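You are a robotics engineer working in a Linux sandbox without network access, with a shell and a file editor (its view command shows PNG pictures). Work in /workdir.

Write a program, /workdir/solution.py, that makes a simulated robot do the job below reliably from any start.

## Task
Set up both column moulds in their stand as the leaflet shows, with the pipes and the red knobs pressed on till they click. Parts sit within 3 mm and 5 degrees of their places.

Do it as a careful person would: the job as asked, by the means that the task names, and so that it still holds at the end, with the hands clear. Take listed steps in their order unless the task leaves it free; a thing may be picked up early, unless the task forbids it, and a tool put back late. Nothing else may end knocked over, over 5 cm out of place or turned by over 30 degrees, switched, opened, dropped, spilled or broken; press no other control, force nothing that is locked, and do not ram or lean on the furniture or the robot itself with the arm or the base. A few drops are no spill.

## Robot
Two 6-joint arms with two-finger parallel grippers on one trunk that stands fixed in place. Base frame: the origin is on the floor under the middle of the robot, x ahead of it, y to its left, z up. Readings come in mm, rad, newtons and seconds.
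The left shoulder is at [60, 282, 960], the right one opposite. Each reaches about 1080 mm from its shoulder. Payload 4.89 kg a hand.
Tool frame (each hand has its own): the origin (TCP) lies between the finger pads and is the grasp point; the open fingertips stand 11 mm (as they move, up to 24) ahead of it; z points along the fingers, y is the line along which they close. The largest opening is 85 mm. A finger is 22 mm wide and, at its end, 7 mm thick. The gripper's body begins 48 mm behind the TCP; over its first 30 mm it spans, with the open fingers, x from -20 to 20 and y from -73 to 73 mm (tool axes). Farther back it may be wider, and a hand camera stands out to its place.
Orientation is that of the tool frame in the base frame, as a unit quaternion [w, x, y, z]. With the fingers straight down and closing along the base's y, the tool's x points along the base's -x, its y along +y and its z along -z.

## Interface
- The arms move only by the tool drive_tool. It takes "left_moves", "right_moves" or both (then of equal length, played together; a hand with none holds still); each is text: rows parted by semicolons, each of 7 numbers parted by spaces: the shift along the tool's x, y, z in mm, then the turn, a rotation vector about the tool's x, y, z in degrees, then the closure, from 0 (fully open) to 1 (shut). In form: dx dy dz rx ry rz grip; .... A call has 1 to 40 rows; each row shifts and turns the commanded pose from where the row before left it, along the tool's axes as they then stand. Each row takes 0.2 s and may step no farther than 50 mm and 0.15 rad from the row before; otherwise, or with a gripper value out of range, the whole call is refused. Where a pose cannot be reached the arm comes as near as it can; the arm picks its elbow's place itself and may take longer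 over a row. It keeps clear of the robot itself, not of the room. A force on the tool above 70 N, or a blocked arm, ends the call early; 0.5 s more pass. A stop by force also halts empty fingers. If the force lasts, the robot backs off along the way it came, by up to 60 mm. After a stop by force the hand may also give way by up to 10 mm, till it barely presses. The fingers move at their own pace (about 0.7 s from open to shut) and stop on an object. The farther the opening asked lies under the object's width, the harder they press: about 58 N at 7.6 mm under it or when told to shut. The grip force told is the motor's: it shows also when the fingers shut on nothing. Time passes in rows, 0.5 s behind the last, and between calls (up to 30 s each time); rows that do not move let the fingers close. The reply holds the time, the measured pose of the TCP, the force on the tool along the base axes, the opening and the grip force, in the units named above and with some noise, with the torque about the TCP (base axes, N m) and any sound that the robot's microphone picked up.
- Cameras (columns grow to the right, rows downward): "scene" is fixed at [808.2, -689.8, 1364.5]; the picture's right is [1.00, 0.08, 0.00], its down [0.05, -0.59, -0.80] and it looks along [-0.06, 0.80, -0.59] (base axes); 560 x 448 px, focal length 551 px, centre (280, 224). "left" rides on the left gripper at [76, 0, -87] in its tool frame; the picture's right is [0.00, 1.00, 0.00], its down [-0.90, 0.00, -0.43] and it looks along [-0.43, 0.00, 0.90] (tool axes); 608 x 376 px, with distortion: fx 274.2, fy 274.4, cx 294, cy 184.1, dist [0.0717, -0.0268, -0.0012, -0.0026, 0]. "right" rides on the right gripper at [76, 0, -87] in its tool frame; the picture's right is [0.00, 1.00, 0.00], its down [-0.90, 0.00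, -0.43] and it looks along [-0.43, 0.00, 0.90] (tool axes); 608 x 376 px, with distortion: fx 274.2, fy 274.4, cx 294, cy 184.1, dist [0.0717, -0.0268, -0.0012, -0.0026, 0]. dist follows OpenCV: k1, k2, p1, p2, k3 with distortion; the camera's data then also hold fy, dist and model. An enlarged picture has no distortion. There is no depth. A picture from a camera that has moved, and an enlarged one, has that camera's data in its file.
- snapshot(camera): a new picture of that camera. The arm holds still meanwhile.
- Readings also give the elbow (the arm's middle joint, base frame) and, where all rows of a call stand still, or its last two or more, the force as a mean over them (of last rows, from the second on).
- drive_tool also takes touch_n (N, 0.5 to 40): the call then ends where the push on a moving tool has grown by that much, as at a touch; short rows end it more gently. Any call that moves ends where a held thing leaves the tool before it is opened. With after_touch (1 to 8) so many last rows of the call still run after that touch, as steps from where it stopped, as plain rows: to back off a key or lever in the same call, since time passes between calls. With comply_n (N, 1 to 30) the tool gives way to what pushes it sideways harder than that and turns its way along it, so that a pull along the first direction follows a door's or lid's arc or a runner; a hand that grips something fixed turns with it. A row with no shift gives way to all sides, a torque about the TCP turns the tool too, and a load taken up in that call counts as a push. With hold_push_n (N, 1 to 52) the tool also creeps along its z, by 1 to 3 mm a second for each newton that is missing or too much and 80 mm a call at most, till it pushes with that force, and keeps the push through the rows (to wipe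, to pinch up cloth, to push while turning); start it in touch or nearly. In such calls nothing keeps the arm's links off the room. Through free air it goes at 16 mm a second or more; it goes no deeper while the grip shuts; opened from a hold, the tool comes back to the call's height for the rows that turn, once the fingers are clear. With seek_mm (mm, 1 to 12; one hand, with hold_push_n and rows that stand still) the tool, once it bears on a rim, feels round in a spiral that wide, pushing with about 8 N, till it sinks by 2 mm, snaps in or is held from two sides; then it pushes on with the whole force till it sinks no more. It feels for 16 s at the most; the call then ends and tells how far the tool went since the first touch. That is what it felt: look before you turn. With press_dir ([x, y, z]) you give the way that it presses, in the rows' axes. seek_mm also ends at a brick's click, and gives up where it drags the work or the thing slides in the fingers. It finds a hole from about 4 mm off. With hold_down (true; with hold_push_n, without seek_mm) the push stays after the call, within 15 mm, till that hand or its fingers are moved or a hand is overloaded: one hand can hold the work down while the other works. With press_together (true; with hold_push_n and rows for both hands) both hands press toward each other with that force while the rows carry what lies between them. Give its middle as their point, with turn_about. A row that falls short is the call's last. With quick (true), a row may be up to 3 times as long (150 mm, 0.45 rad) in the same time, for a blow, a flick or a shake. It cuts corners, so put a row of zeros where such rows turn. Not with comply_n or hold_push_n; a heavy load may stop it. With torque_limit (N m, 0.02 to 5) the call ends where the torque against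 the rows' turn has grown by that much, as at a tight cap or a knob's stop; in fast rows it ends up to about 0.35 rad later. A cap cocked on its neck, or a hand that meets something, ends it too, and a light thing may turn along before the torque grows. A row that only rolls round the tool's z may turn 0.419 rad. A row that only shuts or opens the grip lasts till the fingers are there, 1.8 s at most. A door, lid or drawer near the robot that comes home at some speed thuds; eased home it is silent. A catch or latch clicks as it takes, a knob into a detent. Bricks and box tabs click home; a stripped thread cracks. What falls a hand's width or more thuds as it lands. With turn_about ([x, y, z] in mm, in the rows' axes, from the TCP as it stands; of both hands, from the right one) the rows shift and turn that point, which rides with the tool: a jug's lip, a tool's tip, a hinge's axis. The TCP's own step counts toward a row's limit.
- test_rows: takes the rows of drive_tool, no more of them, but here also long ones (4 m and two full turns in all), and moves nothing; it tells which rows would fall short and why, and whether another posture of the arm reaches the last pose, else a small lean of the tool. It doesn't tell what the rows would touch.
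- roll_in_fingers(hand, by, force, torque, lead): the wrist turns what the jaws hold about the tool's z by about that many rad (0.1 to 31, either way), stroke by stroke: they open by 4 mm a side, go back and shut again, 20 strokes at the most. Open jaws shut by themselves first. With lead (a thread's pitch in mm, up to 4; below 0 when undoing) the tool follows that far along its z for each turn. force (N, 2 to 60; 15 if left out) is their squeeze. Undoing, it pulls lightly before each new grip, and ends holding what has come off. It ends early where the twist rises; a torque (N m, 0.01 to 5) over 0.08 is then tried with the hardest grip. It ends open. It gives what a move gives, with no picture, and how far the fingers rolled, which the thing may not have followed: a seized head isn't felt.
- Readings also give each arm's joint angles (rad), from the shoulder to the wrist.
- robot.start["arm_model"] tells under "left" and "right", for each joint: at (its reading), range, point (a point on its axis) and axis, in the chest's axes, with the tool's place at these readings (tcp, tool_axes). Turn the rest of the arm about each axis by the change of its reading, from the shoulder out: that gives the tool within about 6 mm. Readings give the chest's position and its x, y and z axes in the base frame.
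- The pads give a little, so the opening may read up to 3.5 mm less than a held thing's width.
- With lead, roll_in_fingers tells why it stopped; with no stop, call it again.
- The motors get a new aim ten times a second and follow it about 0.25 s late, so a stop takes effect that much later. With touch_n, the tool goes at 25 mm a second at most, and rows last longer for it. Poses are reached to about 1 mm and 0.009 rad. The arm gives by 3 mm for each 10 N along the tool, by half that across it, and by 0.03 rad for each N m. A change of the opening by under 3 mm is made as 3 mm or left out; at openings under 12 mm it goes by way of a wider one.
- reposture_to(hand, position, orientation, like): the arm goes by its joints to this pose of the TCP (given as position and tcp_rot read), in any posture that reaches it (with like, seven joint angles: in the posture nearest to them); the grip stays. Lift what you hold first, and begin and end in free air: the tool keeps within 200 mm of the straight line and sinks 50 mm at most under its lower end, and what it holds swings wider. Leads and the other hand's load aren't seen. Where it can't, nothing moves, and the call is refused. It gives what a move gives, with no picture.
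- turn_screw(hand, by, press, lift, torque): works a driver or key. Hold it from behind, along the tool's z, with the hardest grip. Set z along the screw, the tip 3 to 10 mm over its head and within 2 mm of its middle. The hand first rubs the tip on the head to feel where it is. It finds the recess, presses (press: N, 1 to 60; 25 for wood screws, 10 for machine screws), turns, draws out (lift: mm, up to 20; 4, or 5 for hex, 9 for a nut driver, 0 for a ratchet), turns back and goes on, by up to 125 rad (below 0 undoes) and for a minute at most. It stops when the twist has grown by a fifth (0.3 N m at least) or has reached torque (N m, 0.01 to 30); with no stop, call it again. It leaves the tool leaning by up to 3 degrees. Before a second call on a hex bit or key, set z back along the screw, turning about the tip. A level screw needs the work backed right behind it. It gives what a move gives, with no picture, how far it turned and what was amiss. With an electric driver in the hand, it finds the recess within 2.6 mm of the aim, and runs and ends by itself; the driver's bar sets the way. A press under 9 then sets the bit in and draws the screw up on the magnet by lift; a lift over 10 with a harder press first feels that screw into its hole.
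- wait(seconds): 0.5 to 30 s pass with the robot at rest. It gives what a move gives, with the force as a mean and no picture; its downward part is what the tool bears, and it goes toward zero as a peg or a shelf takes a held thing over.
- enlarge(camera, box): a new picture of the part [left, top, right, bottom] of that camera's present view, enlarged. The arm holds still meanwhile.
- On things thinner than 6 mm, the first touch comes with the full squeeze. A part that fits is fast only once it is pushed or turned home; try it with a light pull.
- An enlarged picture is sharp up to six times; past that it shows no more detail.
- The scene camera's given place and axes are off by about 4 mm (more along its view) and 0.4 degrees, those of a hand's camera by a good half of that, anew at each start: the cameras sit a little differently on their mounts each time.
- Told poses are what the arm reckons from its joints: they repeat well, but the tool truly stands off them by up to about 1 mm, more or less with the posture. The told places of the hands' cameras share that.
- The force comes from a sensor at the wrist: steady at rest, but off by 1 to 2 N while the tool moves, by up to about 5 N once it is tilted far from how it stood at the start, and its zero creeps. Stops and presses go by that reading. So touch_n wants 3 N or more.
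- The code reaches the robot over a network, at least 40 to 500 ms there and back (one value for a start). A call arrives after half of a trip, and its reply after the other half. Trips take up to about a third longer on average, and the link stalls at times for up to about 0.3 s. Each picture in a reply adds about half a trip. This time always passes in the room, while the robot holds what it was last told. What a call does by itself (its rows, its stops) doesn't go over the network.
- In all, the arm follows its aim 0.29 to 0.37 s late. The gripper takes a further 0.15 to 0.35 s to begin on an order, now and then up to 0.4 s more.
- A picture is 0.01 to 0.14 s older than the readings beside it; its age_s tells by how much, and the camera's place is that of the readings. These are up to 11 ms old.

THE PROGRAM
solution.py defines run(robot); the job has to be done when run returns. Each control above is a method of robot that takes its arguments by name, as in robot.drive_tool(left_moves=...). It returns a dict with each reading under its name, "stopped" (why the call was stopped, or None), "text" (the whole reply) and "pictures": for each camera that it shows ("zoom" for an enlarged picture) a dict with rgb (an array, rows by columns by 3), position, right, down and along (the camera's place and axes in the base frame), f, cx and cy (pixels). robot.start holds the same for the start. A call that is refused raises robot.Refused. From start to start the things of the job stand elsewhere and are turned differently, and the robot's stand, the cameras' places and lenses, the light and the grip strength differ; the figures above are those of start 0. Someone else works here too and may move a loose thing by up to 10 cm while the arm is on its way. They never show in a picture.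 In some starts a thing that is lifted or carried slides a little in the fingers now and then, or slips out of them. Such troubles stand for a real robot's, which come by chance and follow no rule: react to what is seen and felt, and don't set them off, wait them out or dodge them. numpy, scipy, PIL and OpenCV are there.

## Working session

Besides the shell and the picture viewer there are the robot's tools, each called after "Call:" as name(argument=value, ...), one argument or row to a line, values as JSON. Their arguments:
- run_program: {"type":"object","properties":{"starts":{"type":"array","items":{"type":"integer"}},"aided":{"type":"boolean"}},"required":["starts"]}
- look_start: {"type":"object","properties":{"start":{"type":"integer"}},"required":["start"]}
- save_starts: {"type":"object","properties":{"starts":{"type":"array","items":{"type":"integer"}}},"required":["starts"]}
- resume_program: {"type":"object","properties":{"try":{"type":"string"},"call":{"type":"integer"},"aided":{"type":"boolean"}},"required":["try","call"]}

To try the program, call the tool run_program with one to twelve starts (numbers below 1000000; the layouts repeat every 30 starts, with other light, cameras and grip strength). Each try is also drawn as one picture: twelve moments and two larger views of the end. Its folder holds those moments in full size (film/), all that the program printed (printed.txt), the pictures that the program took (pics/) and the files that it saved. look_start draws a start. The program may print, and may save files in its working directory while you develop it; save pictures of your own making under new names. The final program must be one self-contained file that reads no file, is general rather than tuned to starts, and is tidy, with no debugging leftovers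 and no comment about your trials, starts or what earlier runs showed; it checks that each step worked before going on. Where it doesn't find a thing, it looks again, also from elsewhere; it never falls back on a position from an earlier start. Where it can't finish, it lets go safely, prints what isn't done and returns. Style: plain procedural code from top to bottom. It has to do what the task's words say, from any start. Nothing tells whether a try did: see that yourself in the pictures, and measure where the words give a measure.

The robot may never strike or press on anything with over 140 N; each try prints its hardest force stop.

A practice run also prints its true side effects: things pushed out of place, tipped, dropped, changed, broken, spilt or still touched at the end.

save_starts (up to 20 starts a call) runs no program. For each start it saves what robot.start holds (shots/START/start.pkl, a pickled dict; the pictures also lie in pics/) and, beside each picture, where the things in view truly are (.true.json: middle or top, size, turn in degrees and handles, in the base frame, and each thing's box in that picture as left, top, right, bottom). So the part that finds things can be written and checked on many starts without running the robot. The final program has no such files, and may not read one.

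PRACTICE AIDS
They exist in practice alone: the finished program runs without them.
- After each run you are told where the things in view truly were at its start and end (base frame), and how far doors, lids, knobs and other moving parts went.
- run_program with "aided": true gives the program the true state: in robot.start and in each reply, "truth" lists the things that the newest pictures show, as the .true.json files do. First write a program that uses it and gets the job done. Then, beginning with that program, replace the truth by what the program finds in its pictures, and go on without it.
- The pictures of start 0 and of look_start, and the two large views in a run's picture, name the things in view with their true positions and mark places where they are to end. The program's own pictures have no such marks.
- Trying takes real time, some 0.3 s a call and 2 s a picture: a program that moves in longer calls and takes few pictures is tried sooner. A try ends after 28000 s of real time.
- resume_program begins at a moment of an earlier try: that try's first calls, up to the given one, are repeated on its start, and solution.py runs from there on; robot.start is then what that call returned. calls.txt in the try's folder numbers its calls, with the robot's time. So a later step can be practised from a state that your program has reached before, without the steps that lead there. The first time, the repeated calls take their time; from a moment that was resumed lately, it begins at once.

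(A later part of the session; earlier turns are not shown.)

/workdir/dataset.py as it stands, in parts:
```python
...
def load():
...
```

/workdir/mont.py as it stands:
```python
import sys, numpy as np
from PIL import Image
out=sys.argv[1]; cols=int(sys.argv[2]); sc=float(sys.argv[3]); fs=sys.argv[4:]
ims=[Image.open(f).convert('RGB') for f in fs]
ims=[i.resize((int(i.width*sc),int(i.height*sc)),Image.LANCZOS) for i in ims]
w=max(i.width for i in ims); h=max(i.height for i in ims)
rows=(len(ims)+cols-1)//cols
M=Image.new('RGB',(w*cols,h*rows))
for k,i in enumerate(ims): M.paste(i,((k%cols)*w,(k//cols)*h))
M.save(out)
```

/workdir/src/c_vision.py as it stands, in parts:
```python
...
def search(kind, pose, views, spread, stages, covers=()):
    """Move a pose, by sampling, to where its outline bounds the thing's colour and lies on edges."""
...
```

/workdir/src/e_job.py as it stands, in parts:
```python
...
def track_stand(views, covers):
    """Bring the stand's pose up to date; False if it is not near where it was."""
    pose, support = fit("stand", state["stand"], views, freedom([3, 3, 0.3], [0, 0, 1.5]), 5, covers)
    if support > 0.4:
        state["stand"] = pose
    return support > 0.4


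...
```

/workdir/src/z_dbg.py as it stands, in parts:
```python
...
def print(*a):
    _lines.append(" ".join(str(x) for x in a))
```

Call:
run_program(
  starts=[0,1,2,6,11,13,17,19],
)

```text
start 0: the program ran to its end; ended at 660 s after 503 calls; force stops 0; side effects: none; picture: runs/018_start0/film.png
truly, at the start (base frame, mm): column stand middle [763.0, 99.0, 750.0], turned 98.0 degrees; end cup middle [460.0, 215.0, 761.0], turned -41.0 degrees; pull rod middle [952.0, -22.0, 826.0], turned 161.0 degrees; guide lid middle [826.0, -89.0, 758.0], turned -48.0 degrees; end cup middle [514.0, 143.0, 761.0], turned 138.0 degrees; pull rod middle [1002.0, -118.0, 826.0], turned -45.0 degrees; guide lid middle [787.0, -196.0, 758.0], turned 45.0 degrees; column pipe middle [646.0, 248.0, 774.0], turned -5.0 degrees; pull knob middle [913.0, -80.0, 760.0], turned 70.0 degrees; column pipe middle [575.0, 203.0, 774.0], turned 13.0 degrees; pull knob middle [880.0, -240.0, 760.0], turned 135.0 degrees; pipe board middle [534.0, 220.0, 744.0], turned -41.0 degrees; column mould leaflet middle [981.0, 239.0, 873.0], turned -51.0 degrees; rod board middle [905.0, -141.0, 744.0], turned -45.0 degrees
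truly, at the end (base frame, mm): column stand middle [763.0, 99.0, 750.0], turned 98.0 degrees; end cup middle [757.0, 150.0, 760.0], turned -34.0 degrees; pull rod middle [772.0, 46.0, 829.0], turned 166.0 degrees; guide lid middle [758.0, 150.0, 864.0], turned 167.0 degrees; end cup middle [771.0, 47.0, 760.0], turned 154.0 degrees; pull rod middle [758.0, 150.0, 829.0], turned -14.0 degrees; guide lid middle [771.0, 46.0, 864.0], turned 56.0 degrees; column pipe middle [771.0, 47.0, 807.0], turned 176.0 degrees; pull knob middle [758.0, 150.0, 906.0], turned 79.0 degrees; column pipe middle [757.0, 150.0, 807.0], turned 150.0 degrees; pull knob middle [772.0, 46.0, 906.0], turned 147.0 degrees
cpu 48s Both moulds are set up. | NOROUTE carry! insert!

start 1: the program ran to its end; ended at 760 s after 526 calls; force stops 0; side effects: none; picture: runs/018_start1/film.png
truly, at the start (base frame, mm): column stand middle [493.0, 41.0, 750.0], turned -3.0 degrees; end cup middle [384.0, 407.0, 761.0], turned -98.0 degrees; pull rod middle [429.0, -259.0, 826.0], turned 44.0 degrees; guide lid middle [317.0, -84.0, 749.0], turned -10.0 degrees; end cup middle [443.0, 257.0, 761.0], turned 73.0 degrees; pull rod middle [528.0, -228.0, 826.0], turned -77.0 degrees; guide lid middle [439.0, -181.0, 758.0], turned 17.0 degrees; column pipe middle [505.0, 410.0, 774.0], turned 170.0 degrees; pull knob middle [547.0, -168.0, 760.0], turned 78.0 degrees; column pipe middle [672.0, 211.0, 765.0], turned 172.0 degrees; pull knob middle [360.0, -268.0, 760.0], turned 103.0 degrees; column mould leaflet middle [758.0, -27.0, 873.0], turned -97.0 degrees; face cloth middle [611.0, -507.0, 760.0], its own corners [[631.0, -433.0, 745.0], [555.0, -496.0, 743.0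], [589.0, -650.0, 743.0], [708.0, -446.0, 745.0]], 35% lying open; rod board middle [434.0, -197.0, 744.0], turned -77.0 degrees; pipe board middle [428.0, 349.0, 744.0], turned -98.0 degrees
truly, at the end (base frame, mm): column stand middle [493.0, 41.0, 750.0], turned -3.0 degrees; end cup middle [441.0, 45.0, 760.0], turned -113.0 degrees; pull rod middle [546.0, 38.0, 829.0], turned 53.0 degrees; guide lid middle [441.0, 45.0, 864.0], turned -10.0 degrees; end cup middle [545.0, 38.0, 760.0], turned 67.0 degrees; pull rod middle [442.0, 46.0, 829.0], turned -59.0 degrees; guide lid middle [546.0, 38.0, 864.0], turned 16.0 degrees; column pipe middle [545.0, 38.0, 807.0], turned 139.0 degrees; pull knob middle [442.0, 46.0, 906.0], turned 99.0 degrees; column pipe middle [441.0, 45.0, 807.0], turned 137.0 degrees; pull knob middle [546.0, 38.0, 906.0], turned 106.0 degrees; face cloth middle [611.0, -507.0, 760.0], its own corners [[631.0, -433.0, 745.0], [555.0, -496.0, 743.0], [589.0, -650.0, 743.0], [708.0, -446.0, 745.0]], 35% lying open; pipe board middle [428.0, 349.0, 744.0], turned -98.0 degrees
cpu 53s Both moulds are set up. | pick!

start 2: the program ran to its end; ended at 409 s after 335 calls; force stops 0; side effects: none; picture: runs/018_start2/film.png
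truly, at the start (base frame, mm): column stand middle [625.0, 48.0, 750.0], turned -2.0 degrees; end cup middle [550.0, 410.0, 761.0], turned -70.0 degrees; pull rod middle [644.0, -102.0, 826.0], turned 166.0 degrees; guide lid middle [565.0, -135.0, 758.0], turned -92.0 degrees; end cup middle [572.0, 327.0, 761.0], turned -58.0 degrees; pull rod middle [652.0, -242.0, 826.0], turned -92.0 degrees; guide lid middle [463.0, -118.0, 758.0], turned -151.0 degrees; column pipe middle [698.0, 431.0, 774.0], turned 176.0 degrees; pull knob middle [633.0, -342.0, 751.0], turned -113.0 degrees; column pipe middle [644.0, 378.0, 774.0], turned 17.0 degrees; pull knob middle [479.0, -236.0, 760.0], turned 88.0 degrees; face cloth middle [761.0, -507.0, 760.0], its own corners [[781.0, -433.0, 745.0], [705.0, -496.0, 743.0], [739.0, -650.0, 743.0], [858.0, -446.0, 745.0]], 35% lying open; rod board middle [568.0, -187.0, 744.0], turned -92.0 degrees; pipe board middle [617.0, 379.0, 744.0], turned -70.0 degrees; column mould leaflet middle [910.0, 70.0, 873.0], turned -93.0 degrees
truly, at the end (base frame, mm): column stand middle [625.0, 48.0, 750.0], turned -2.0 degrees; end cup middle [678.0, 47.0, 760.0], turned -58.0 degrees; pull rod middle [644.0, -102.0, 826.0], turned 166.0 degrees; guide lid middle [565.0, -135.0, 758.0], turned -92.0 degrees; end cup middle [573.0, 50.0, 760.0], turned -82.0 degrees; pull rod middle [652.0, -242.0, 826.0], turned -92.0 degrees; guide lid middle [463.0, -118.0, 758.0], turned -151.0 degrees; column pipe middle [1173.0, 428.0, 765.0], turned -2.0 degrees; pull knob middle [633.0, -342.0, 751.0], turned -113.0 degrees; column pipe middle [678.0, 47.0, 807.0], turned -176.0 degrees; pull knob middle [479.0, -236.0, 760.0], turned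 88.0 degrees
cpu 36s Not done: pipe of mould 1, rod of mould 2, rod of mould 1, lid of mould 2, lid of mould 1, knob of mould 2, knob of mould 1 | carry! fit_one! insert! lose! search_table!

start 6: the program ran to its end; ended at 966 s after 806 calls; force stops 3, the hardest at 70 N; side effects: none; picture: runs/018_start6/film.png
truly, at the start (base frame, mm): column stand middle [488.0, 125.0, 750.0], turned 172.0 degrees; end cup middle [351.0, 496.0, 761.0], turned -80.0 degrees; pull rod middle [522.0, -18.0, 826.0], turned -177.0 degrees; guide lid middle [496.0, -98.0, 758.0], turned 172.0 degrees; end cup middle [345.0, 348.0, 761.0], turned -61.0 degrees; pull rod middle [511.0, -167.0, 826.0], turned -95.0 degrees; guide lid middle [346.0, -40.0, 758.0], turned 163.0 degrees; column pipe middle [492.0, 522.0, 774.0], turned -169.0 degrees; pull knob middle [426.0, -13.0, 760.0], turned -68.0 degrees; column pipe middle [428.0, 509.0, 774.0], turned 30.0 degrees; pull knob middle [338.0, -153.0, 760.0], turned 85.0 degrees; rod board middle [430.0, -108.0, 744.0], turned -95.0 degrees; pipe board middle [411.0, 454.0, 744.0], turned -80.0 degrees; column mould leaflet middle [740.0, 91.0, 873.0], turned -95.0 degrees; face cloth middle [611.0, -407.0, 760.0], its own corners [[630.0, -334.0, 745.0], [555.0, -396.0, 743.0], [589.0, -551.0, 743.0], [707.0, -346.0, 745.0]], 35% lying open
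truly, at the end (base frame, mm): column stand middle [488.0, 126.0, 750.0], turned 173.0 degrees; end cup middle [437.0, 133.0, 760.0], turned -113.0 degrees; pull rod middle [438.0, 134.0, 829.0], turned -169.0 degrees; guide lid middle [540.0, 121.0, 864.0], turned -129.0 degrees; end cup middle [540.0, 120.0, 760.0], turned -35.0 degrees; pull rod middle [540.0, 120.0, 829.0], turned -77.0 degrees; guide lid middle [437.0, 134.0, 864.0], turned 155.0 degrees; column pipe middle [437.0, 133.0, 807.0], turned 137.0 degrees; pull knob middle [426.0, -13.0, 760.0], turned -68.0 degrees; column pipe middle [540.0, 120.0, 807.0], turned 161.0 degrees; pull knob middle [338.0, -153.0, 760.0], turned 85.0 degrees; pipe board middle [411.0, 454.0, 744.0], turned -80.0 degrees; face cloth middle [611.0, -407.0, 760.0], its own corners [[630.0, -334.0, 745.0], [555.0, -396.0, 743.0], [589.0, -551.0, 743.0], [707.0, -346.0, 745.0]], 35% lying open
cpu 86s Not done: lid of mould 2, knob of mould 1, knob of mould 2 | STOP carry! fit_one! insert! is_seated! lose! search_table!

start 11: the program ran to its end; ended at 605 s after 487 calls; force stops 0; side effects: none; picture: runs/018_start11/film.png
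truly, at the start (base frame, mm): column stand middle [473.0, 26.0, 750.0], turned -11.0 degrees; end cup middle [354.0, 431.0, 761.0], turned -96.0 degrees; pull rod middle [502.0, -174.0, 826.0], turned 158.0 degrees; guide lid middle [377.0, -139.0, 758.0], turned -87.0 degrees; end cup middle [286.0, 286.0, 760.0], turned 161.0 degrees; pull rod middle [472.0, -238.0, 826.0], turned -87.0 degrees; guide lid middle [293.0, -174.0, 758.0], turned -42.0 degrees; column pipe middle [544.0, 289.0, 765.0], turned 19.0 degrees; pull knob middle [277.0, -53.0, 751.0], turned 4.0 degrees; column pipe middle [417.0, 346.0, 774.0], turned -106.0 degrees; pull knob middle [299.0, -247.0, 760.0], turned 93.0 degrees; column mould leaflet middle [723.0, 62.0, 873.0], turned -87.0 degrees; face cloth middle [561.0, -507.0, 760.0], its own corners [[581.0, -433.0, 745.0], [505.0, -496.0, 743.0], [539.0, -650.0, 743.0], [658.0, -446.0, 745.0]], 35% lying open; rod board middle [384.0, -190.0, 744.0], turned -87.0 degrees; pipe board middle [400.0, 374.0, 744.0], turned -96.0 degrees
truly, at the end (base frame, mm): column stand middle [473.0, 26.0, 750.0], turned -11.0 degrees; end cup middle [525.0, 16.0, 760.0], turned -152.0 degrees; pull rod middle [423.0, 36.0, 829.0], turned 175.0 degrees; guide lid middle [423.0, 36.0, 864.0], turned -78.0 degrees; end cup middle [423.0, 36.0, 760.0], turned 137.0 degrees; pull rod middle [526.0, 16.0, 829.0], turned -82.0 degrees; guide lid middle [525.0, 16.0, 864.0], turned -70.0 degrees; column pipe middle [423.0, 36.0, 807.0], turned 8.0 degrees; pull knob middle [423.0, 36.0, 906.0], turned 72.0 degrees; column pipe middle [525.0, 16.0, 807.0], turned 161.0 degrees; pull knob middle [526.0, 16.0, 906.0], turned 93.0 degrees; face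 cloth middle [561.0, -507.0, 760.0], its own corners [[581.0, -433.0, 745.0], [505.0, -496.0, 743.0], [539.0, -650.0, 743.0], [658.0, -446.0, 745.0]], 35% lying open; pipe board middle [400.0, 374.0, 744.0], turned -96.0 degrees
cpu 48s Both moulds are set up. |

start 13: the program ran to its end; ended at 616 s after 458 calls; force stops 0; side effects: none; picture: runs/018_start13/film.png
truly, at the start (base frame, mm): column stand middle [748.0, 65.0, 750.0], turned 112.0 degrees; end cup middle [641.0, 392.0, 761.0], turned -96.0 degrees; pull rod middle [748.0, -127.0, 826.0], turned -83.0 degrees; guide lid middle [646.0, -186.0, 758.0], turned -38.0 degrees; end cup middle [579.0, 317.0, 760.0], turned 108.0 degrees; pull rod middle [761.0, -231.0, 826.0], turned -83.0 degrees; guide lid middle [665.0, -287.0, 758.0], turned -135.0 degrees; column pipe middle [777.0, 413.0, 774.0], turned 83.0 degrees; pull knob middle [618.0, -113.0, 760.0], turned 132.0 degrees; column pipe middle [733.0, 329.0, 774.0], turned -11.0 degrees; pull knob middle [589.0, -252.0, 760.0], turned 97.0 degrees; pipe board middle [687.0, 335.0, 744.0], turned -96.0 degrees; rod board middle [670.0, -190.0, 744.0], turned -83.0 degrees
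truly, at the end (base frame, mm): column stand middle [748.0, 65.0, 750.0], turned 112.0 degrees; end cup middle [769.0, 17.0, 760.0], turned -101.0 degrees; pull rod middle [729.0, 114.0, 829.0], turned 161.0 degrees; guide lid middle [730.0, 114.0, 864.0], turned -30.0 degrees; end cup middle [729.0, 114.0, 760.0], turned 115.0 degrees; pull rod middle [770.0, 18.0, 829.0], turned -89.0 degrees; guide lid middle [769.0, 18.0, 864.0], turned -136.0 degrees; column pipe middle [729.0, 114.0, 807.0], turned 176.0 degrees; pull knob middle [729.0, 114.0, 906.0], turned 134.0 degrees; column pipe middle [769.0, 17.0, 807.0], turned 123.0 degrees; pull knob middle [770.0, 18.0, 906.0], turned 99.0 degrees
cpu 48s Both moulds are set up. |

start 17: the program ran to its end; ended at 844 s after 602 calls; force stops 0; side effects: none; picture: runs/018_start17/film.png
truly, at the start (base frame, mm): column stand middle [405.0, 53.0, 750.0], turned 92.0 degrees; end cup middle [329.0, 401.0, 761.0], turned -104.0 degrees; pull rod middle [461.0, -162.0, 826.0], turned 27.0 degrees; guide lid middle [389.0, -125.0, 758.0], turned -91.0 degrees; end cup middle [288.0, 245.0, 759.0], turned 81.0 degrees; pull rod middle [477.0, -231.0, 826.0], turned -91.0 degrees; guide lid middle [387.0, -229.0, 758.0], turned -91.0 degrees; column pipe middle [434.0, 333.0, 774.0], turned -133.0 degrees; pull knob middle [232.0, -217.0, 754.0], turned 50.0 degrees; column pipe middle [431.0, 259.0, 774.0], turned -121.0 degrees; pull knob middle [304.0, -228.0, 760.0], turned 89.0 degrees; column mould leaflet middle [708.0, -24.0, 873.0], turned -92.0 degrees; face cloth middle [561.0, -507.0, 760.0], its own corners [[580.0, -434.0, 745.0], [505.0, -496.0, 743.0], [539.0, -651.0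, 743.0], [657.0, -446.0, 745.0]], 35% lying open; pipe board middle [367.0, 339.0, 744.0], turned -104.0 degrees; rod board middle [393.0, -178.0, 744.0], turned -91.0 degrees
truly, at the end (base frame, mm): column stand middle [405.0, 53.0, 750.0], turned 92.0 degrees; end cup middle [407.0, 2.0, 760.0], turned -138.0 degrees; pull rod middle [404.0, 106.0, 829.0], turned 40.0 degrees; guide lid middle [404.0, 106.0, 864.0], turned -93.0 degrees; end cup middle [404.0, 106.0, 760.0], turned 48.0 degrees; pull rod middle [407.0, 2.0, 829.0], turned -88.0 degrees; guide lid middle [407.0, 3.0, 864.0], turned -86.0 degrees; column pipe middle [404.0, 106.0, 807.0], turned 116.0 degrees; pull knob middle [404.0, 106.0, 907.0], turned -136.0 degrees; column pipe middle [407.0, 2.0, 807.0], turned 146.0 degrees; pull knob middle [407.0, 2.0, 906.0], turned 75.0 degrees; face cloth middle [561.0, -507.0, 760.0], its own corners [[580.0, -434.0, 745.0], [505.0, -496.0, 743.0], [539.0, -651.0, 743.0], [657.0, -446.0, 745.0]], 35% lying open; pipe board middle [367.0, 339.0, 744.0], turned -104.0 degrees
cpu 60s Not done: knob of mould 2 | NOREACH fit_one! insert! search_table!

start 19: the program ran to its end; ended at 1009 s after 697 calls; force stops 0; side effects: none; picture: runs/018_start19/film.png
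truly, at the start (base frame, mm): column stand middle [426.0, 16.0, 750.0], turned 13.0 degrees; end cup middle [342.0, 316.0, 761.0], turned -83.0 degrees; pull rod middle [507.0, -149.0, 826.0], turned 152.0 degrees; guide lid middle [375.0, -136.0, 756.0], turned 59.0 degrees; end cup middle [319.0, 176.0, 761.0], turned -41.0 degrees; pull rod middle [474.0, -294.0, 826.0], turned -90.0 degrees; guide lid middle [371.0, -348.0, 756.0], turned 14.0 degrees; column pipe middle [471.0, 350.0, 774.0], turned -55.0 degrees; column pipe middle [458.0, 225.0, 804.0], turned 97.0 degrees; pull knob middle [301.0, -294.0, 760.0], turned 90.0 degrees; column mould leaflet middle [694.0, 18.0, 873.0], turned -94.0 degrees; face cloth middle [561.0, -557.0, 760.0], its own corners [[581.0, -483.0, 745.0], [505.0, -546.0, 743.0], [539.0, -700.0, 743.0], [658.0, -496.0, 745.0]], 35% lying open; pipe board middle [400.0, 270.0, 744.0], turned -83.0 degrees; rod board middle [389.0, -242.0, 744.0], turned -90.0 degrees
truly, at the end (base frame, mm): column stand middle [426.0, 16.0, 750.0], turned 13.0 degrees; end cup middle [376.0, 5.0, 760.0], turned -109.0 degrees; pull rod middle [377.0, 5.0, 829.0], turned 166.0 degrees; guide lid middle [376.0, 5.0, 864.0], turned 17.0 degrees; end cup middle [477.0, 28.0, 760.0], turned -34.0 degrees; pull rod middle [478.0, 28.0, 829.0], turned -84.0 degrees; guide lid middle [478.0, 28.0, 864.0], turned 136.0 degrees; column pipe middle [376.0, 5.0, 807.0], turned 132.0 degrees; pull knob middle [367.0, -15.0, 885.0], turned 59.0 degrees; column pipe middle [477.0, 28.0, 807.0], turned 87.0 degrees; pull knob middle [478.0, 28.0, 906.0], turned 91.0 degrees; face cloth middle [561.0, -557.0, 760.0], its own corners [[581.0, -483.0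, 745.0], [505.0, -546.0, 743.0], [539.0, -700.0, 743.0], [658.0, -496.0, 745.0]], 35% lying open
cpu 65s Not done: knob of mould 1 | NOREACH fit_one! is_seated! search_table!
```

```bash
cd /workdir && cat > tr.py <<'E'
# print the fit_one blocks of a trace that hold something unusual: tr.py RUN [max blocks]
import sys,re,glob
for run in sys.argv[1].split(','):
    f=glob.glob(f'/workdir/runs/{run}/trace.txt')[0]
    L=open(f).read().split('\n'); blocks=[[]]
    for l in L:
        blocks[-1].append(l)
        if re.match(r'\d+ (fit_one|get_bearings)',l): blocks.append([])
    n=0; print('=====',run)
    for b in blocks:
        t='\n'.join(b)
        if re.search(r'-> False|STOP|NOREACH|NOROUTE|lose\(|search_table|put_down|-> \[\]',t) or t.count("'touch_n': 4")>1:
            n+=1
            if n>int(sys.argv[2] if len(sys.argv)>2 else 99): break
            for l in b:
                if re.search(r'measure_held\(plan.*True|carry\(\) -> True|track_stand.*sup 0\.[6-9]|fit_one',l): continue
                l=l.replace("stopped in row ","r").replace(" hand): the force on the tool changed",") touch").replace(" hand): the held thing left the tool",") LEFT").replace("'touch_n': ","t").replace('-0.0,','0,').replace('0.0,','0,') if 0 else re.sub(r'stopped in row (\d+) \(\w+ hand\): the (force|held).*',r'r\1 \2',l).replace("'touch_n': ","t")
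                l=re.sub(r'(?<![\d.])-?0\.0(?!\d)','0',l); l=re.sub(r' \[\d+s\]$','',l); l=re.sub(r' +',' ',l)
                print(l[:200])
            print('--')
E
python3 tr.py 018_start2,018_start6,018_start17,018_start19 4
```

```text
===== 018_start2
104 survey(cup,[548.5,412.1,765.5]) -> [<[549.7,410.1,749.4] z[0,0,1.0]>,<[571.8,326.7,749.0] z[0,0,1.0]>]
104 choose(cup,110.00,0.00) -> plan(left cup c2.8 w76.0 g<[549.6,410.1,783.5] z[0,0,-1.0]> held<[0,0,34.1] z[0,0,-1.0]> put<[675.9,46.1,781.2] z[0,0,-1.0]>)
 #0 pick cup [v30] at [549.6,409.8,748.8] d[0,-0.3,-0.6] a0 sup 0.62 merit 0.96
 drive left {t6} at [550.0,410.3,783.9] off [0.4,0.6,0.4] F[-0.6, 0.1, 0.6] op 76.4 None
117 pick() -> True
 #1 measure_held cup [v33] at [675.6,45.5,855.2] d[0.4,-0.4,-0.8] a0.2 sup 0.67 merit 0.81
 124.3 heard: thud
 drive left {} at [676.4,45.6,833.8] off [0.1,-0.7,24.2] F[-0.3, -0.2, 0.6] op 48.9 r7 held
129 insert() -> False
132 lose() -> <[675.8,46.4,743.6] z[0,0,1.0]>
 #4 is_seated cup [v35,v37] at [675.8,46.0,748.0] d[0,0,1.0] a0.1 sup 0.74 merit 0.92
138 is_seated(left,cup,1) -> True
 #6 is_seated cup [v39,v41] at [675.9,46.1,747.9] d[0,0.1,1.0] a0.2 sup 0.74 merit 0.92
143 is_seated(left,cup,1) -> True
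143 secure(cup,1) -> None
--
190 survey(pipe,[645.2,377.8,772.5]) -> [<[660.6,325.1,772.1] z[-0.29,0.96,0]>]
190 choose(pipe,60.00,0.00) -> plan(left pipe c10.2 w68.0 g<[653.4,349.0,777.2] z[-0.2,0.68,-0.7]> held<[56.6,0,63.6] z[-0.71,0,-0.71]> put<[672.0,48.6,835.8] z[0.61,-0.35,-0.71]>)
 #12 pick pipe [v58] at [660.2,325.8,772.1] d[-0.5,0.7,0] a0.2 sup 0.62 merit 0.71
 drive left {t6} at [653.4,350.4,777.0] off [0.3,0.6,-0.2] F[-0.1, -0.4, 0.9] op 68.4 None
204 pick() -> True
 drive left {} at [660.9,220.2,844.9] off [-11.1,171.6,-50.9] F[-0.3, 0.5, 0.2] op 41.1 r9 held
207 carry() -> False
207 insert() -> False
210 lose() -> <[652.3,238.6,743.6] z[0,0,1.0]>
--
292 survey(pipe,[699.4,440.1,766.8]) -> []
404 search_table(pipe) -> False
--
===== 018_start6
96 survey(cup,[344.6,345.6,761.1]) -> [<[344.7,348.3,744.9] z[0,0,1.0]>,<[350.1,495.5,744.4] z[0,0,1.0]>]
96 choose(cup,110.00,0.00) -> plan(left cup c1.5 w76.0 g<[345.9,347.8,778.9] z[-0.08,0.03,-1.0]> held<[-1.7,0,34.0] z[0.09,0,-1.0]> put<[540.4,117.9,776.0] z[-0.08,0.02,-1.0]>)
 #0 pick cup [v30] at [344.7,349.0,744.6] d[0,0.8,-0.3] a0.1 sup 0.87 merit 1.05
 drive left {t6} at [346.2,348.5,779.2] off [0.3,0,0.3] F[0.3, 0.5, 0.8] op 76.5 None
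109 pick() -> True
 #1 measure_held cup [v33] at [539.0,118.8,852.1] d[0.2,0.6,-0.6] a0.4 sup 0.71 merit 0.86
 drive left {t4} at [540.5,117.3,780.4] off [0.3,-0.2,6.2] F[-0.1, 0.1, 1.5] op 57.9 r8 force
 #3 measure_held cup [v36] at [538.3,118.5,851.3] d[-0.5,-0.1,0.4] a0.4 sup 0.69 merit 0.83
 STOP 131.1 r7 force
 drive left {t4} at [540.0,117.4,780.2] off [-0.2,-0.2,6.2] F[-1.8, -0.5, 2.7] op 57.9 r7 force
 #5 measure_held cup [v39] at [540.0,119.3,850.9] d[0.3,0.4,-0.5] a1.8 sup 0.69 merit 0.85
 drive left {t4} at [541.4,117.5,787.2] off [-0.7,0.1,12.8] F[-0.1, 1.0, -0.7] op 57.9 r5 force
 #7 measure_held cup [v42] at [540.1,118.4,851.3] d[0,-0.2,0.2] a0.1 sup 0.69 merit 0.84
 STOP 152.3 r9 force
 drive left {t4} at [540.7,117.7,780.7] off [1.0,-0.4,6.4] F[0.6, 0.6, 0.3] op 57.9 r9 force
 #9 measure_held cup [v45] at [538.9,119.1,851.4] d[0.1,-0.2,0.1] a0.3 sup 0.70 merit 0.85
 drive left {t4} at [540.6,118.3,784.2] off [-0.5,-0.7,10.0] F[0.4, 2.4, 2.6] op 57.9 r7 force
 drive left {} at [541.2,119.4,882.5] off [0.6,1.1,-3.5] F[0, 0.3, -0.9] op 57.9 fell short
 #11 measure_held cup [v48] at [539.6,119.4,850.7] d[0.4,0.2,-0.5] a0.1 sup 0.68 merit 0.84
 drive left {} at [540.9,117.7,805.7] off [0.6,-0.2,0.9] F[0.1, 1.0, 0] op 49.6 r9 held
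172 insert() -> False
175 lose() -> <[538.6,119.3,738.5] z[0,0,1.0]>
 #14 is_seated cup [v50,v52] at [539.3,120.8,743.4] d[0.3,1.1,0.9] a0.3 sup 0.76 merit 0.89
181 is_seated(left,cup,0) -> True
 #16 is_seated cup [v54,v56] at [539.3,120.6,743.3] d[0.3,1.0,0.8] a0.4 sup 0.78 merit 0.92
186 is_seated(left,cup,0) -> True
186 secure(cup,0) -> None
--
192 survey(cup,[350.0,495.5,756.9]) -> [<[350.3,495.4,745.5] z[0,0,1.0]>]
192 choose(cup,110.00,0.00) -> plan(left cup c1.6 w76.0 g<[351.7,495.8,779.5] z[-0.09,-0.02,-1.0]> held<[-1.7,0,34.0] z[0.09,0,-1.0]> put<[436.9,132.0,776.4] z[-0.08,0.02,-1.0]>)
 #17 pick cup [v61] at [350.0,495.9,744.8] d[-0.4,0.5,-0.7] a0.2 sup 0.81 merit 1.02
 drive left {t6} at [352.2,496.9,779.4] off [0.9,0.6,-0.1] F[0.6, 0.7, 0.6] op 76.5 None
206 pick() -> True
 #18 measure_held cup [v64] at [435.2,133.7,851.8] d[-0.3,0.8,-0.8] a0.5 sup 0.72 merit 0.89
 drive left {t4} at [438.2,131.9,780.5] off [-0.2,0.1,6.1] F[-0.1, 0.8, 1.4] op 57.6 r9 force
 #20 measure_held cup [v67] at [434.7,133.1,851.2] d[0.1,0.1,-0.2] a0.1 sup 0.73 merit 0.90
 STOP 227.7 r9 force
 drive left {t4} at [437.9,131.9,780.4] off [-0.3,0.1,5.8] F[0.4, 0.5, 0.3] op 57.6 r9 force
230 insert() -> True
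 #23 is_seated cup [v69,v71] at [436.2,132.9,743.5] d[0.1,0.3,0.9] a0.3 sup 0.68 merit 0.81
236 is_seated(left,cup,1) -> True
236 secure(cup,1) -> None
--
364 survey(rod,[507.6,-164.9,835.0]) -> [<[521.0,-17.4,749.9] z[0,0,1.0]>,<[510.3,-166.2,748.8] z[0,0,1.0]>]
364 choose(rod,160.00,0.00) -> plan(right rod c3.0 w24.0 g<[509.9,-166.2,900.9] z[0,0,-1.0]> held<[0,0,152.1] z[0,0,-1.0]> put<[539.0,119.7,899.2] z[0,0,-1.0]>)
 #36 pick rod [v100] at [510.5,-166.1,748.8] d[0.3,0,0.1] a0.1 sup 0.70 merit 0.91
 drive right {t6} at [510.5,-165.8,901.2] off [0.3,0.2,0.3] F[-0.7, 0, 0.2] op 24.3 None
380 pick() -> True
 #37 measure_held rod [v103] at [539.0,120.2,910.5] d[0.2,1.2,3.4] a0.9 sup 0.78 merit 1.05
 #39 track_part pipe [v102] at [538.8,120.7,747.2] d[-0.9,-1.1,0.2] a0.9 sup 0.71 merit 0.77
 drive right {t4} at [540.0,120.5,903.9] off [0.6,0.9,10.7] F[-0.4, 0.4, 2.7] op 6.1 r5 force
402 insert() -> True
 #41 is_seated rod [v105,v107] at [539.7,121.7,752.4] d[1.1,1.1,5.1] a0.2 sup 0.89 merit 0.00
 #43 is_seated rod [v109,v111] at [539.1,121.3,750.4] d[1.3,0.3,2.8] a0.1 sup 0.87 merit 0.00
 #45 is_seated rod [v113,v115] at [539.7,120.6,751.3] d[0.6,0.2,3.7] a0.2 sup 0.76 merit 0.00
422 is_seated(right,rod,0) -> False
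 #47 is_seated rod [v117,v119] at [539.4,121.7,752.2] d[0.8,0.6,4.4] a0.2 sup 0.88 merit 0.00
 #49 is_seated rod [v121,v123] at [539.0,121.3,752.4] d[1.1,0.2,4.4] a0.2 sup 0.88 merit 0.00
 #51 is_seated rod [v125,v127] at [540.1,120.5,750.2] d[0.7,0.6,2.2] a0.2 sup 0.76 merit 0.00
442 is_seated(right,rod,0) -> True
442 secure(rod,0) -> None
--
509 survey(lid,[496.0,-96.7,758.4]) -> [<[496.0,-96.6,749.5] z[0,0,1.0]>]
509 choose(lid,150.00,0.00) -> plan(right lid c3.1 w74.0 g<[496.0,-96.7,775.6] z[0,0,-1.0]> held<[0,0,26.1] z[0,0,-1.0]> put<[539.4,120.3,877.8] z[0,0,-1.0]>)
 #62 pick lid [v152] at [495.6,-96.5,749.8] d[-0.4,0.1,0.3] a0.1 sup 0.88 merit 1.16
 drive right {t6} at [495.6,-96.2,775.7] off [0,0.4,0.1] F[-1.3, 0.6, 0.4] op 74.2 None
522 pick() -> True
 524.2 heard: thud
 drive right {} at [530.7,81.4,981.5] off [-8.7,-38.9,-46.3] F[-0.8, 0.2, -0.4] op 47.4 r7 held
524 carry() -> False
524 insert() -> False
527 lose() -> <[530.5,81.2,738.5] z[0,0,1.0]>
 #64 is_seated lid [v154,v156] at [539.0,119.0,849.4] d[0.4,-1.9,-2.4] a1.6 sup 0.29 merit 0.10
 #66 is_seated lid [v158,v160] at [536.6,119.4,851.3] d[-1.7,-1.6,-0.7] a0.8 sup 0.28 merit 0.10
 #68 is_seated lid [v162,v164] at [539.2,122.4,849.6] d[0.3,2.2,-2.6] a1.6 sup 0.29 merit 0.11
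547 is_seated(right,lid,0) -> False
--
===== 018_start17
598 survey(knob,[231.1,-217.3,753.5]) -> [<[239.9,-215.8,760.4] z[-0.81,-0.13,-0.58]>]
598 choose(knob,62.00,0.00) -> None
598 choose(knob,30.00,0.00) -> None
 NOREACH left <[296.9,4.4,766.8] z[-0.15,-0.55,-0.82]> left hand would fall short: row 3, 4, 5, 6 (row 3: the arm would meet the other arm; short by 46.0 mm and 0.14 rad; another posture of the arm re
 NOREACH left <[297.3,-17.5,765.7] z[-0.17,0.62,-0.77]> left hand would fall short: row 3, 4, 5 (row 3: the arm would meet the other arm; short by 19.0 mm and 0.07 rad; another posture of the arm reac
 NOREACH left <[297.1,5.1,769.2] z[-0.15,-0.55,-0.82]> left hand would fall short: row 3, 4, 5, 6 (row 3: the arm would meet the other arm; short by 47.0 mm and 0.157 rad; another posture of the arm r
 NOREACH left <[297.3,-17.5,765.7] z[-0.17,0.62,-0.77]> left hand would fall short: row 3, 4, 5 (row 3: the arm would meet the other arm; short by 20.0 mm and 0.07 rad; another posture of the arm reac
 NOREACH left <[297.3,-17.5,765.7] z[-0.17,0.62,-0.77]> left hand would fall short: row 1, 2, 3, 4 (row 1: the arm would meet the other arm; short by 87.0 mm and 0.07 rad; another posture of the arm r
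 NOREACH left <[297.5,6.7,768.0] z[-0.17,-0.62,-0.77]> left hand would fall short: row 3, 4, 5 (row 3: the arm would meet the other arm; short by 20.0 mm and 0.07 rad; another posture of the arm reach
 NOREACH left <[297.6,-18.8,764.5] z[-0.18,0.68,-0.71]> left hand would fall short: row 1, 2, 3, 4 (row 1: the arm would meet the other arm; short by 49.0 mm and 0.017 rad; another posture of the arm 
 NOREACH left <[297.5,6.7,768.0] z[-0.17,-0.62,-0.77]> left hand would fall short: row 3, 4, 5 (row 3: the arm would meet the other arm; short by 22.0 mm and 0.07 rad; another posture of the arm reach
 NOREACH left <[297.5,-18.4,768.0] z[-0.17,0.62,-0.77]> left hand would fall short: row 1, 2, 3, 4 (row 1: the arm would meet the other arm; short by 88.0 mm and 0.07 rad; another posture of the arm r
604 choose(knob,30.00,0.00) -> plan(right knob c37.2 w32.0 g<[235.4,-209.9,771.7] z[-0.25,-0.36,-0.9]> held<[-7.7,0,11.1] z[0.64,0,0.77]> put<[294.2,8.7,763.2] z[0,-0.77,-0.64]>)
 #56 pick knob [v138] at [239.4,-216.4,760.4] d[-0.5,-0.6,0] a0.1 sup 0.82 merit 0.96
 drive right {t6} at [234.6,-210.2,771.7] off [-0.3,0.3,0] F[0.5, 0.7, 0.9] op 32.1 None
621 pick() -> True
 drive right {t4} at [295.1,9.2,766.3] off [0.9,0.5,11.1] F[0.2, -0.6, 3.1] op 23.7 r14 force
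633 put_down() -> None
--
643 survey(knob,[295.1,-5.3,752.9]) -> [<[295.2,8.3,750.1] z[-0.02,-1.0,0.1]>]
648 choose(knob,62.00,0.00) -> plan(left knob c9.0 w42.0 g<[294.7,-11.9,765.9] z[0.01,0.49,-0.87]> held<[9.8,0,23.7] z[-0.82,0,-0.57]> put<[398.8,119.0,914.9] z[0.21,-0.79,-0.57]>)
 #57 pick knob [v143] at [295.8,9.4,750.0] d[0.7,1.1,-0.1] a0 sup 0.88 merit 0.92
 drive left {t6} at [294.1,-11.7,766.2] off [-1.3,-0.9,0.3] F[0, 1.3, -0.3] op 42.0 None
664 pick() -> True
 #58 measure_held knob [v146] at [402.0,105.7,955.2] d[-0.2,-0.3,0.9] a0.3 sup 0.90 merit 0.90
 #59 track_stand stand [v144,v145] at [404.1,53.7,758.2] d[0,0,0] a0 sup 0.00 merit 0.00
670 insert() -> False
 drive left {t4} at [399.1,119.5,918.0] off [0.5,0,165.9] F[0.3, -2.5, 1.1] op 23.7 r27 force
680 put_down() -> None
680 give_up() -> None
690 find_stand() -> <[404.3,54.1,757.6] z[0,0,1.0]>
690 refind_stand() -> True
--
696 survey(knob,[402.5,105.6,907.1]) -> []
839 search_table(knob) -> False
--
===== 018_start19
 NOREACH right <[215.9,-390.6,989.6] z[-0.17,0.15,-0.97]> right hand would fall short: row 1 (row 1: the arm would meet the robot's body; short by 17.0 mm and 0 rad; no clear posture reaches the last 
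624 survey(knob,[236.4,-287.4,751.4]) -> [<[247.3,-284.9,750.0] z[-0.96,-0.23,0.16]>]
624 choose(knob,62.00,0.00) -> None
624 choose(knob,30.00,0.00) -> None
 NOREACH left <[354.9,116.9,767.9] z[0,0,-1.0]> left hand would fall short: row 1, 2, 3, 4 (row 1: the arm would meet the other arm; short by 83.0 mm and 0.035 rad; another posture of the arm reaches 
 NOREACH left <[356.6,115.9,767.9] z[0,0,-1.0]> left hand would fall short: row 3, 4, 5, 6 (row 3: the arm would meet the other arm; short by 26.0 mm and 0.087 rad; another posture of the arm reaches 
 NOREACH left <[354.9,116.9,771.4] z[0,0,-1.0]> left hand would fall short: row 1, 2, 3, 4 (row 1: the arm would meet the other arm; short by 83.0 mm and 0.035 rad; another posture of the arm reaches 
 NOREACH left <[358.2,115.0,771.4] z[-0.08,0.04,-1.0]> left hand would fall short: row 3, 4, 5, 6 (row 3: the arm would meet the other arm; short by 66.0 mm and 0.209 rad; another posture of the arm r
 NOREACH left <[356.2,116.1,767.9] z[-0.08,0.04,-1.0]> left hand would fall short: row 1, 2, 3, 4 (row 1: the arm would meet the other arm; short by 69.0 mm and 0.017 rad; another posture of the arm r
630 choose(knob,30.00,0.00) -> plan(right knob c19.7 w42.0 g<[242.5,-286.0,767.3] z[-0.4,-0.09,-0.91]> held<[-11.6,0,13.7] z[0.97,0,0.26]> put<[358.1,118.7,767.4] z[-0.18,-0.18,-0.97]>)
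 #56 pick knob [v140] at [247.2,-285.2,750.0] d[0,-0.3,0] a0 sup 0.77 merit 0.79
 drive right {t6} at [243.5,-286.5,767.8] off [1.1,-0.1,0.5] F[0.2, 0.5, 1.8] op 41.7 None
646 pick() -> True
 drive right {t4} at [359.5,118.5,768.6] off [1.4,-0.2,9.2] F[-0.3, 0.7, 1.7] op 23.7 r15 force
660 put_down() -> None
--
675 survey(knob,[356.3,115.4,751.7]) -> [<[366.7,124.7,750.9] z[-0.7,-0.71,0.06]>]
675 choose(knob,62.00,0.00) -> None
675 choose(knob,30.00,0.00) -> None
675 choose(knob,30.00,0.00) -> plan(left knob c13.1 w42.0 g<[357.0,114.8,768.3] z[0.08,0.08,-0.99]> held<[11.8,0,18.9] z[-0.98,0,-0.17]> put<[267.7,-17.0,767.7] z[-0.09,0.15,-0.98]>)
 #57 pick knob [v145] at [365.9,124.3,750.7] d[-0.8,-0.4,-0.2] a0.1 sup 0.80 merit 0.84
 drive left {t6} at [356.0,115.2,768.4] off [-0.2,0.8,0.1] F[0.5, 0.4, 0] op 42.3 None
695 pick() -> True
 drive left {t4} at [268.0,-16.9,768.7] off [0.3,0.1,9.0] F[-0.5, 0.1, 0.2] op 23.7 r15 force
708 put_down() -> None
--
723 survey(knob,[266.2,-13.9,751.9]) -> [<[265.1,-13.4,740.2] z[0,0,1.0]>]
723 choose(knob,62.00,0.00) -> plan(right knob c2.7 w42.0 g<[266.3,-12.6,769.0] z[-0.07,-0.05,-1.0]> held<[-1.0,0,28.8] z[0.09,0,-1.0]> put<[375.2,5.3,922.4] z[-0.06,-0.06,-1.0]>)
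 #58 pick knob [v150] at [263.7,-13.4,740.1] d[-1.4,0,-0.1] a0.1 sup 0.54 merit 0.64
 drive right {t6} at [264.2,-11.9,770.0] off [-0.7,0.7,1.0] F[-0.6, -0.5, 1.0] op 42.0 None
737 pick() -> True
 #59 measure_held knob [v153] at [373.5,5.6,953.3] d[-0.7,0.8,-2.4] a0.4 sup 0.51 merit 0.51
 #61 track_part rod [v152] at [375.3,5.3,751.3] d[0.1,0.1,0] a0.3 sup 0.86 merit 0.00
 drive right {t4} at [377.2,5.8,936.3] off [-0.1,0.4,13.4] F[-0.3, 1.4, 1.4] op 22.5 r5 force
 #62 measure_held knob [v156] at [374.9,5.6,950.5] d[1.4,1.2,-1.6] a0.2 sup 0.48 merit 0.50
 #63 measure_held knob [v156] at [380.2,12.5,942.6] d[5.1,6.6,-9.8] a11.1 sup 0.53 merit 0.51
 #65 track_part rod [v155] at [375.2,5.5,751.4] d[-0.2,-0.3,-0.1] a0.2 sup 0.88 merit 0.00
 drive right {t4} at [376.8,2.5,934.8] off [0.6,-0.4,1.1] F[-0.5, 0, 2.3] op 21.9 r10 force
764 insert() -> True
 drive right {t5} at [375.3,5.1,933.7] off [0.2,0.1,0.6] F[-0.7, 0.2, -0.4] op 2.4 None
776 press(right,knob,0,[15,24,32,39,45,51]) -> None
 #67 is_seated knob [v158,v160] at [372.9,4.6,892.3] d[-1.3,0.4,-1.7] a0.4 sup 0.22 merit 0.10
 #69 is_seated knob [v162,v164] at [373.6,2.4,893.8] d[-0.8,-2.1,-0.2] a0.5 sup 0.22 merit 0.06
 #71 is_seated knob [v166,v168] at [373.1,5.3,892.8] d[-1.1,1.3,-1.2] a0.7 sup 0.28 merit 0.15
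801 is_seated(right,knob,0) -> False
 drive right {t5} at [375.7,4.6,933.4] off [0.3,-0.2,0.3] F[-1.1, 0.4, -0.2] op 2.4 None
815 press(right,knob,0,[15,24,32,39,45,51]) -> None
 #73 is_seated knob [v170,v172] at [372.9,4.4,892.3] d[-1.5,0.5,-1.6] a0.9 sup 0.23 merit 0.10
 #75 is_seated knob [v174,v176] at [372.4,3.1,896.1] d[-1.8,-1.2,2.1] a1.5 sup 0.24 merit 0.07
 #77 is_seated knob [v178,v180] at [373.2,5.2,892.5] d[-0.8,1.2,-1.5] a1.0 sup 0.29 merit 0.15
841 is_seated(right,knob,0) -> False
841 secure(knob,0) -> None
--
855 survey(knob,[374.0,4.2,905.0]) -> []
1004 search_table(knob) -> False
--
```

```bash
cd /workdir && grep STOP runs/018_start6/trace.txt | cut -c1-200; grep -n "calibrate\|find_stand\|track_stand" runs/018_start6/trace.txt | head -5 | cut -c1-170; grep -n "survey(pipe\|pick pipe" runs/018_start2/trace.txt | cut -c1-210; cat > vw.py <<'E'
# vw.py RUN ids... : montage of logged views
import sys,pickle,numpy as np
from PIL import Image,ImageDraw
L=pickle.load(open(f'/workdir/runs/{sys.argv[1]}/log.pkl','rb')); sc=float(sys.argv[2]); ids=list(map(int,sys.argv[3:]))
ims=[Image.fromarray(L['views'][i]['rgb']).resize((int(608*sc),int(376*sc)),Image.LANCZOS) for i in ids]
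cols=min(len(ims),int(1300/(608*sc))); M=Image.new('RGB',(cols*ims[0].width,-(-len(ims)//cols)*ims[0].height))
for k,(i,im) in enumerate(zip(ids,ims)):
    ImageDraw.Draw(im).text((3,3),str(i),fill=(255,0,0)); M.paste(im,((k%cols)*im.width,(k//cols)*im.height))
M.save('/workdir/tmp/a.png')
E
python3 vw.py 018_start2 0.5 54 56 58 59 61 63 65 67 72 73 74 75
```

```text
      STOP 131.1 stopped in row 7 (left hand): the force on the tool passed its limit at 70 N (the readings are from after the stop); the commanded pose is now the mea
      STOP 152.3 stopped in row 9 (left hand): the force on the tool passed its limit at 70 N (the readings are from after the stop); the commanded pose is now the mea
      STOP 227.7 stopped in row 9 (left hand): the force on the tool passed its limit at 70 N (the readings are from after the stop); the commanded pose is now the mea
1:36  find_stand() -> <[485.0,125.8,762.1] z[0.0,0.0,1.0]> [3s]
3:67  calibrate(right) -> True [0s]
4:90  calibrate(left) -> True [0s]
14:      #2 track_stand stand [v31,v32] at [487.4,125.5,754.1] d[-0.3,0.2,0.1] a0.0 sup 0.79 merit 0.00
19:      #4 track_stand stand [v34,v35] at [487.1,125.4,754.2] d[-0.3,-0.1,0.1] a0.0 sup 0.74 merit 0.00
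43:190  survey(pipe,[645.2,377.8,772.5]) -> [<[660.6,325.1,772.1] z[-0.29,0.96,0.0]>] [1s]
45:      #12 pick pipe [v58] at [660.2,325.8,772.1] d[-0.5,0.7,-0.0] a0.2 sup 0.62 merit 0.71
53:218  survey(pipe,[652.3,238.6,798.6]) -> [<[697.9,214.6,763.8] z[-0.36,0.93,0.1]>] [1s]
54:224  survey(pipe,[678.1,265.6,769.5]) -> [<[698.1,214.8,763.1] z[-0.36,0.93,0.11]>] [1s]
56:      #13 pick pipe [v67] at [698.1,214.3,763.4] d[-0.3,-0.6,0.2] a0.3 sup 0.77 merit 0.87
75:292  survey(pipe,[699.4,440.1,766.8]) -> [] [1s]
```

View /workdir/tmp/a.png

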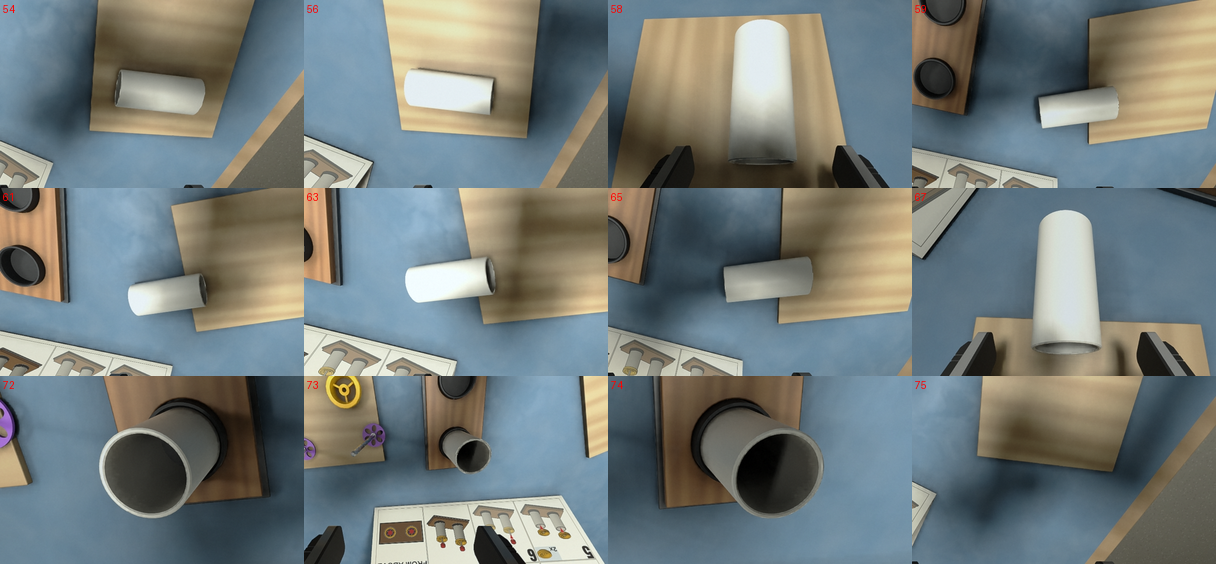

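```bash
cd /workdir && python3 vw.py 018_start2 0.5 2 3 4 5 26 28 30 42 44 46 && cp tmp/a.png tmp/b.png; python3 - <<'E'
import pickle,numpy as np
L=pickle.load(open('/workdir/runs/018_start2/log.pkl','rb'))
for f in L['finds']:
    if f['kind']=='pipe': print(f['views'][:1],[ (p[0]+55*p[1][:,2]).round().tolist() for p in f['out']])
E
sed -n 22,42p runs/018_start2/trace.txt | cut -c1-150 | grep -v track_stand; ls runs/018_start2/film
```

```text
[0] [[642.0, 379.0, 777.0], [699.0, 440.0, 767.0]]
[26] [[644.0, 377.0, 773.0]]
[42] [[645.0, 378.0, 773.0]]
[54] [[645.0, 378.0, 772.0]]
[59] [[678.0, 266.0, 770.0]]
[63] [[678.0, 266.0, 769.0]]
[75] []
[79] []
[81] []
[83] []
[85] []
[87] []
[89] []
[91] []
[93] []
[95] []
[97] []
[99] []
[101] []
[103] []
[105] []
[107] []
[109] []
      #6 is_seated cup [v39,v41] at [675.9,46.1,747.9] d[0.0,0.1,1.0] a0.2 sup 0.74 merit 0.92
143   is_seated(left,cup,1) -> True [0s]
143  secure(cup,1) -> None [0s]
143 fit_one(cup,1) -> True [3s]
149  survey(cup,[571.8,326.7,761.5]) -> [<[571.8,326.9,748.7] z[-0.0,-0.0,1.0]>] [2s]
149  choose(cup,110.00,0.00) -> plan(left cup c3.0 w76.0 g<[571.8,326.8,782.8] z[0.0,0.0,-1.0]> held<[0.0,0.0,34.1] z[0.0,-0.0,-1.0]> put<[571.9,50.0,
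      #7 pick cup [v46] at [572.0,326.4,748.7] d[0.2,-0.5,-0.1] a0.1 sup 0.67 merit 0.98
      drive left {'touch_n': 6} at [571.4,326.6,782.6] off [-0.5,0.3,-0.2] F[-0.5, -0.3, 0.6] op 76.4 None
162  pick() -> True [0s]
166   carry() -> True [0s]
      #8 measure_held cup [v49] at [572.1,49.3,857.1] d[-0.1,-0.3,-0.1] a0.2 sup 0.70 merit 0.85
166   measure_held(plan(left cup c3.0 w76.0 g<[571.8,326.8,782.8] z[0.0,0.0,-1.0]> held<[-0.5,-0.3,34.1] z[-0.0,0.0,-1.0]> put<[571.9,50.0,781.0] z[0.
      drive left {'touch_n': 4} at [572.1,50.2,781.8] off [0.4,-0.2,3.8] F[0.2, -0.1, 1.4] op 57.7 stopped in row 10 (left hand): the force on the too
177  insert() -> True [0s]
      #11 is_seated cup [v51,v53] at [572.2,50.0,748.0] d[-0.2,0.1,1.2] a0.1 sup 0.74 merit 0.90
183   is_seated(left,cup,0) -> True [0s]
183  secure(cup,0) -> None [0s]
183 fit_one(cup,0) -> True [3s]
00_0s.png
01_20s.png
02_58s.png
03_79s.png
04_106s.png
05_129s.png
06_159s.png
07_190s.png
08_245s.png
09_292s.png
10_362s.png
11_409s.png
```

View /workdir/tmp/b.png

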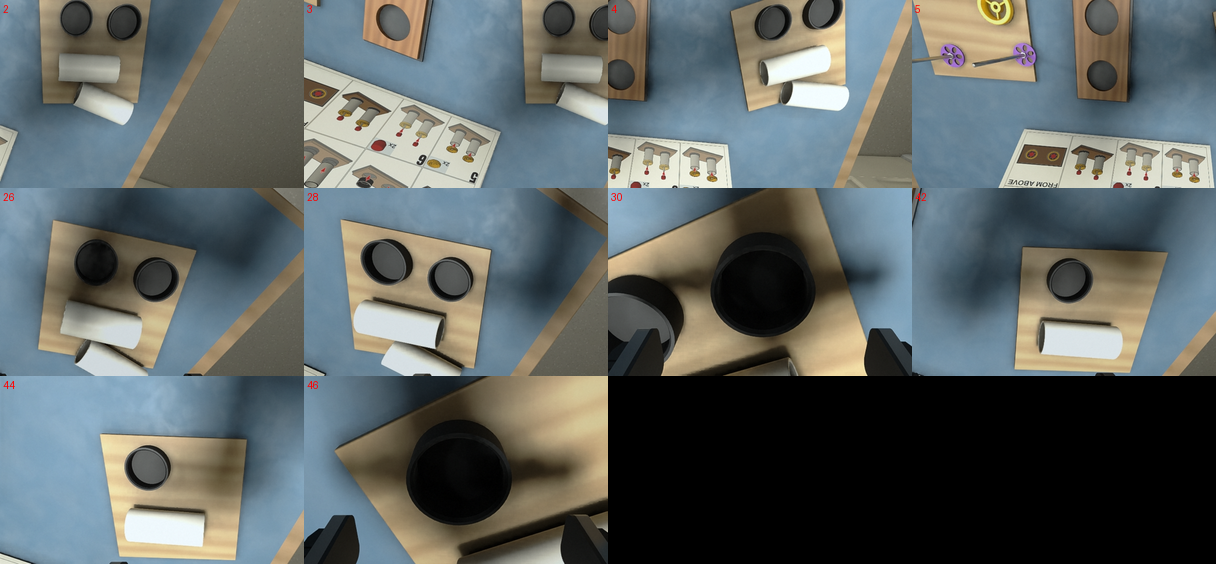

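```bash
cd /workdir && python3 mont.py tmp/a.png 3 0.7 runs/018_start2/film/0{0,3,4,5,6,7}_*.png; python3 -c "
from PIL import Image; print(Image.open('/workdir/tmp/a.png').size)"
```

```text
(1344, 560)
```

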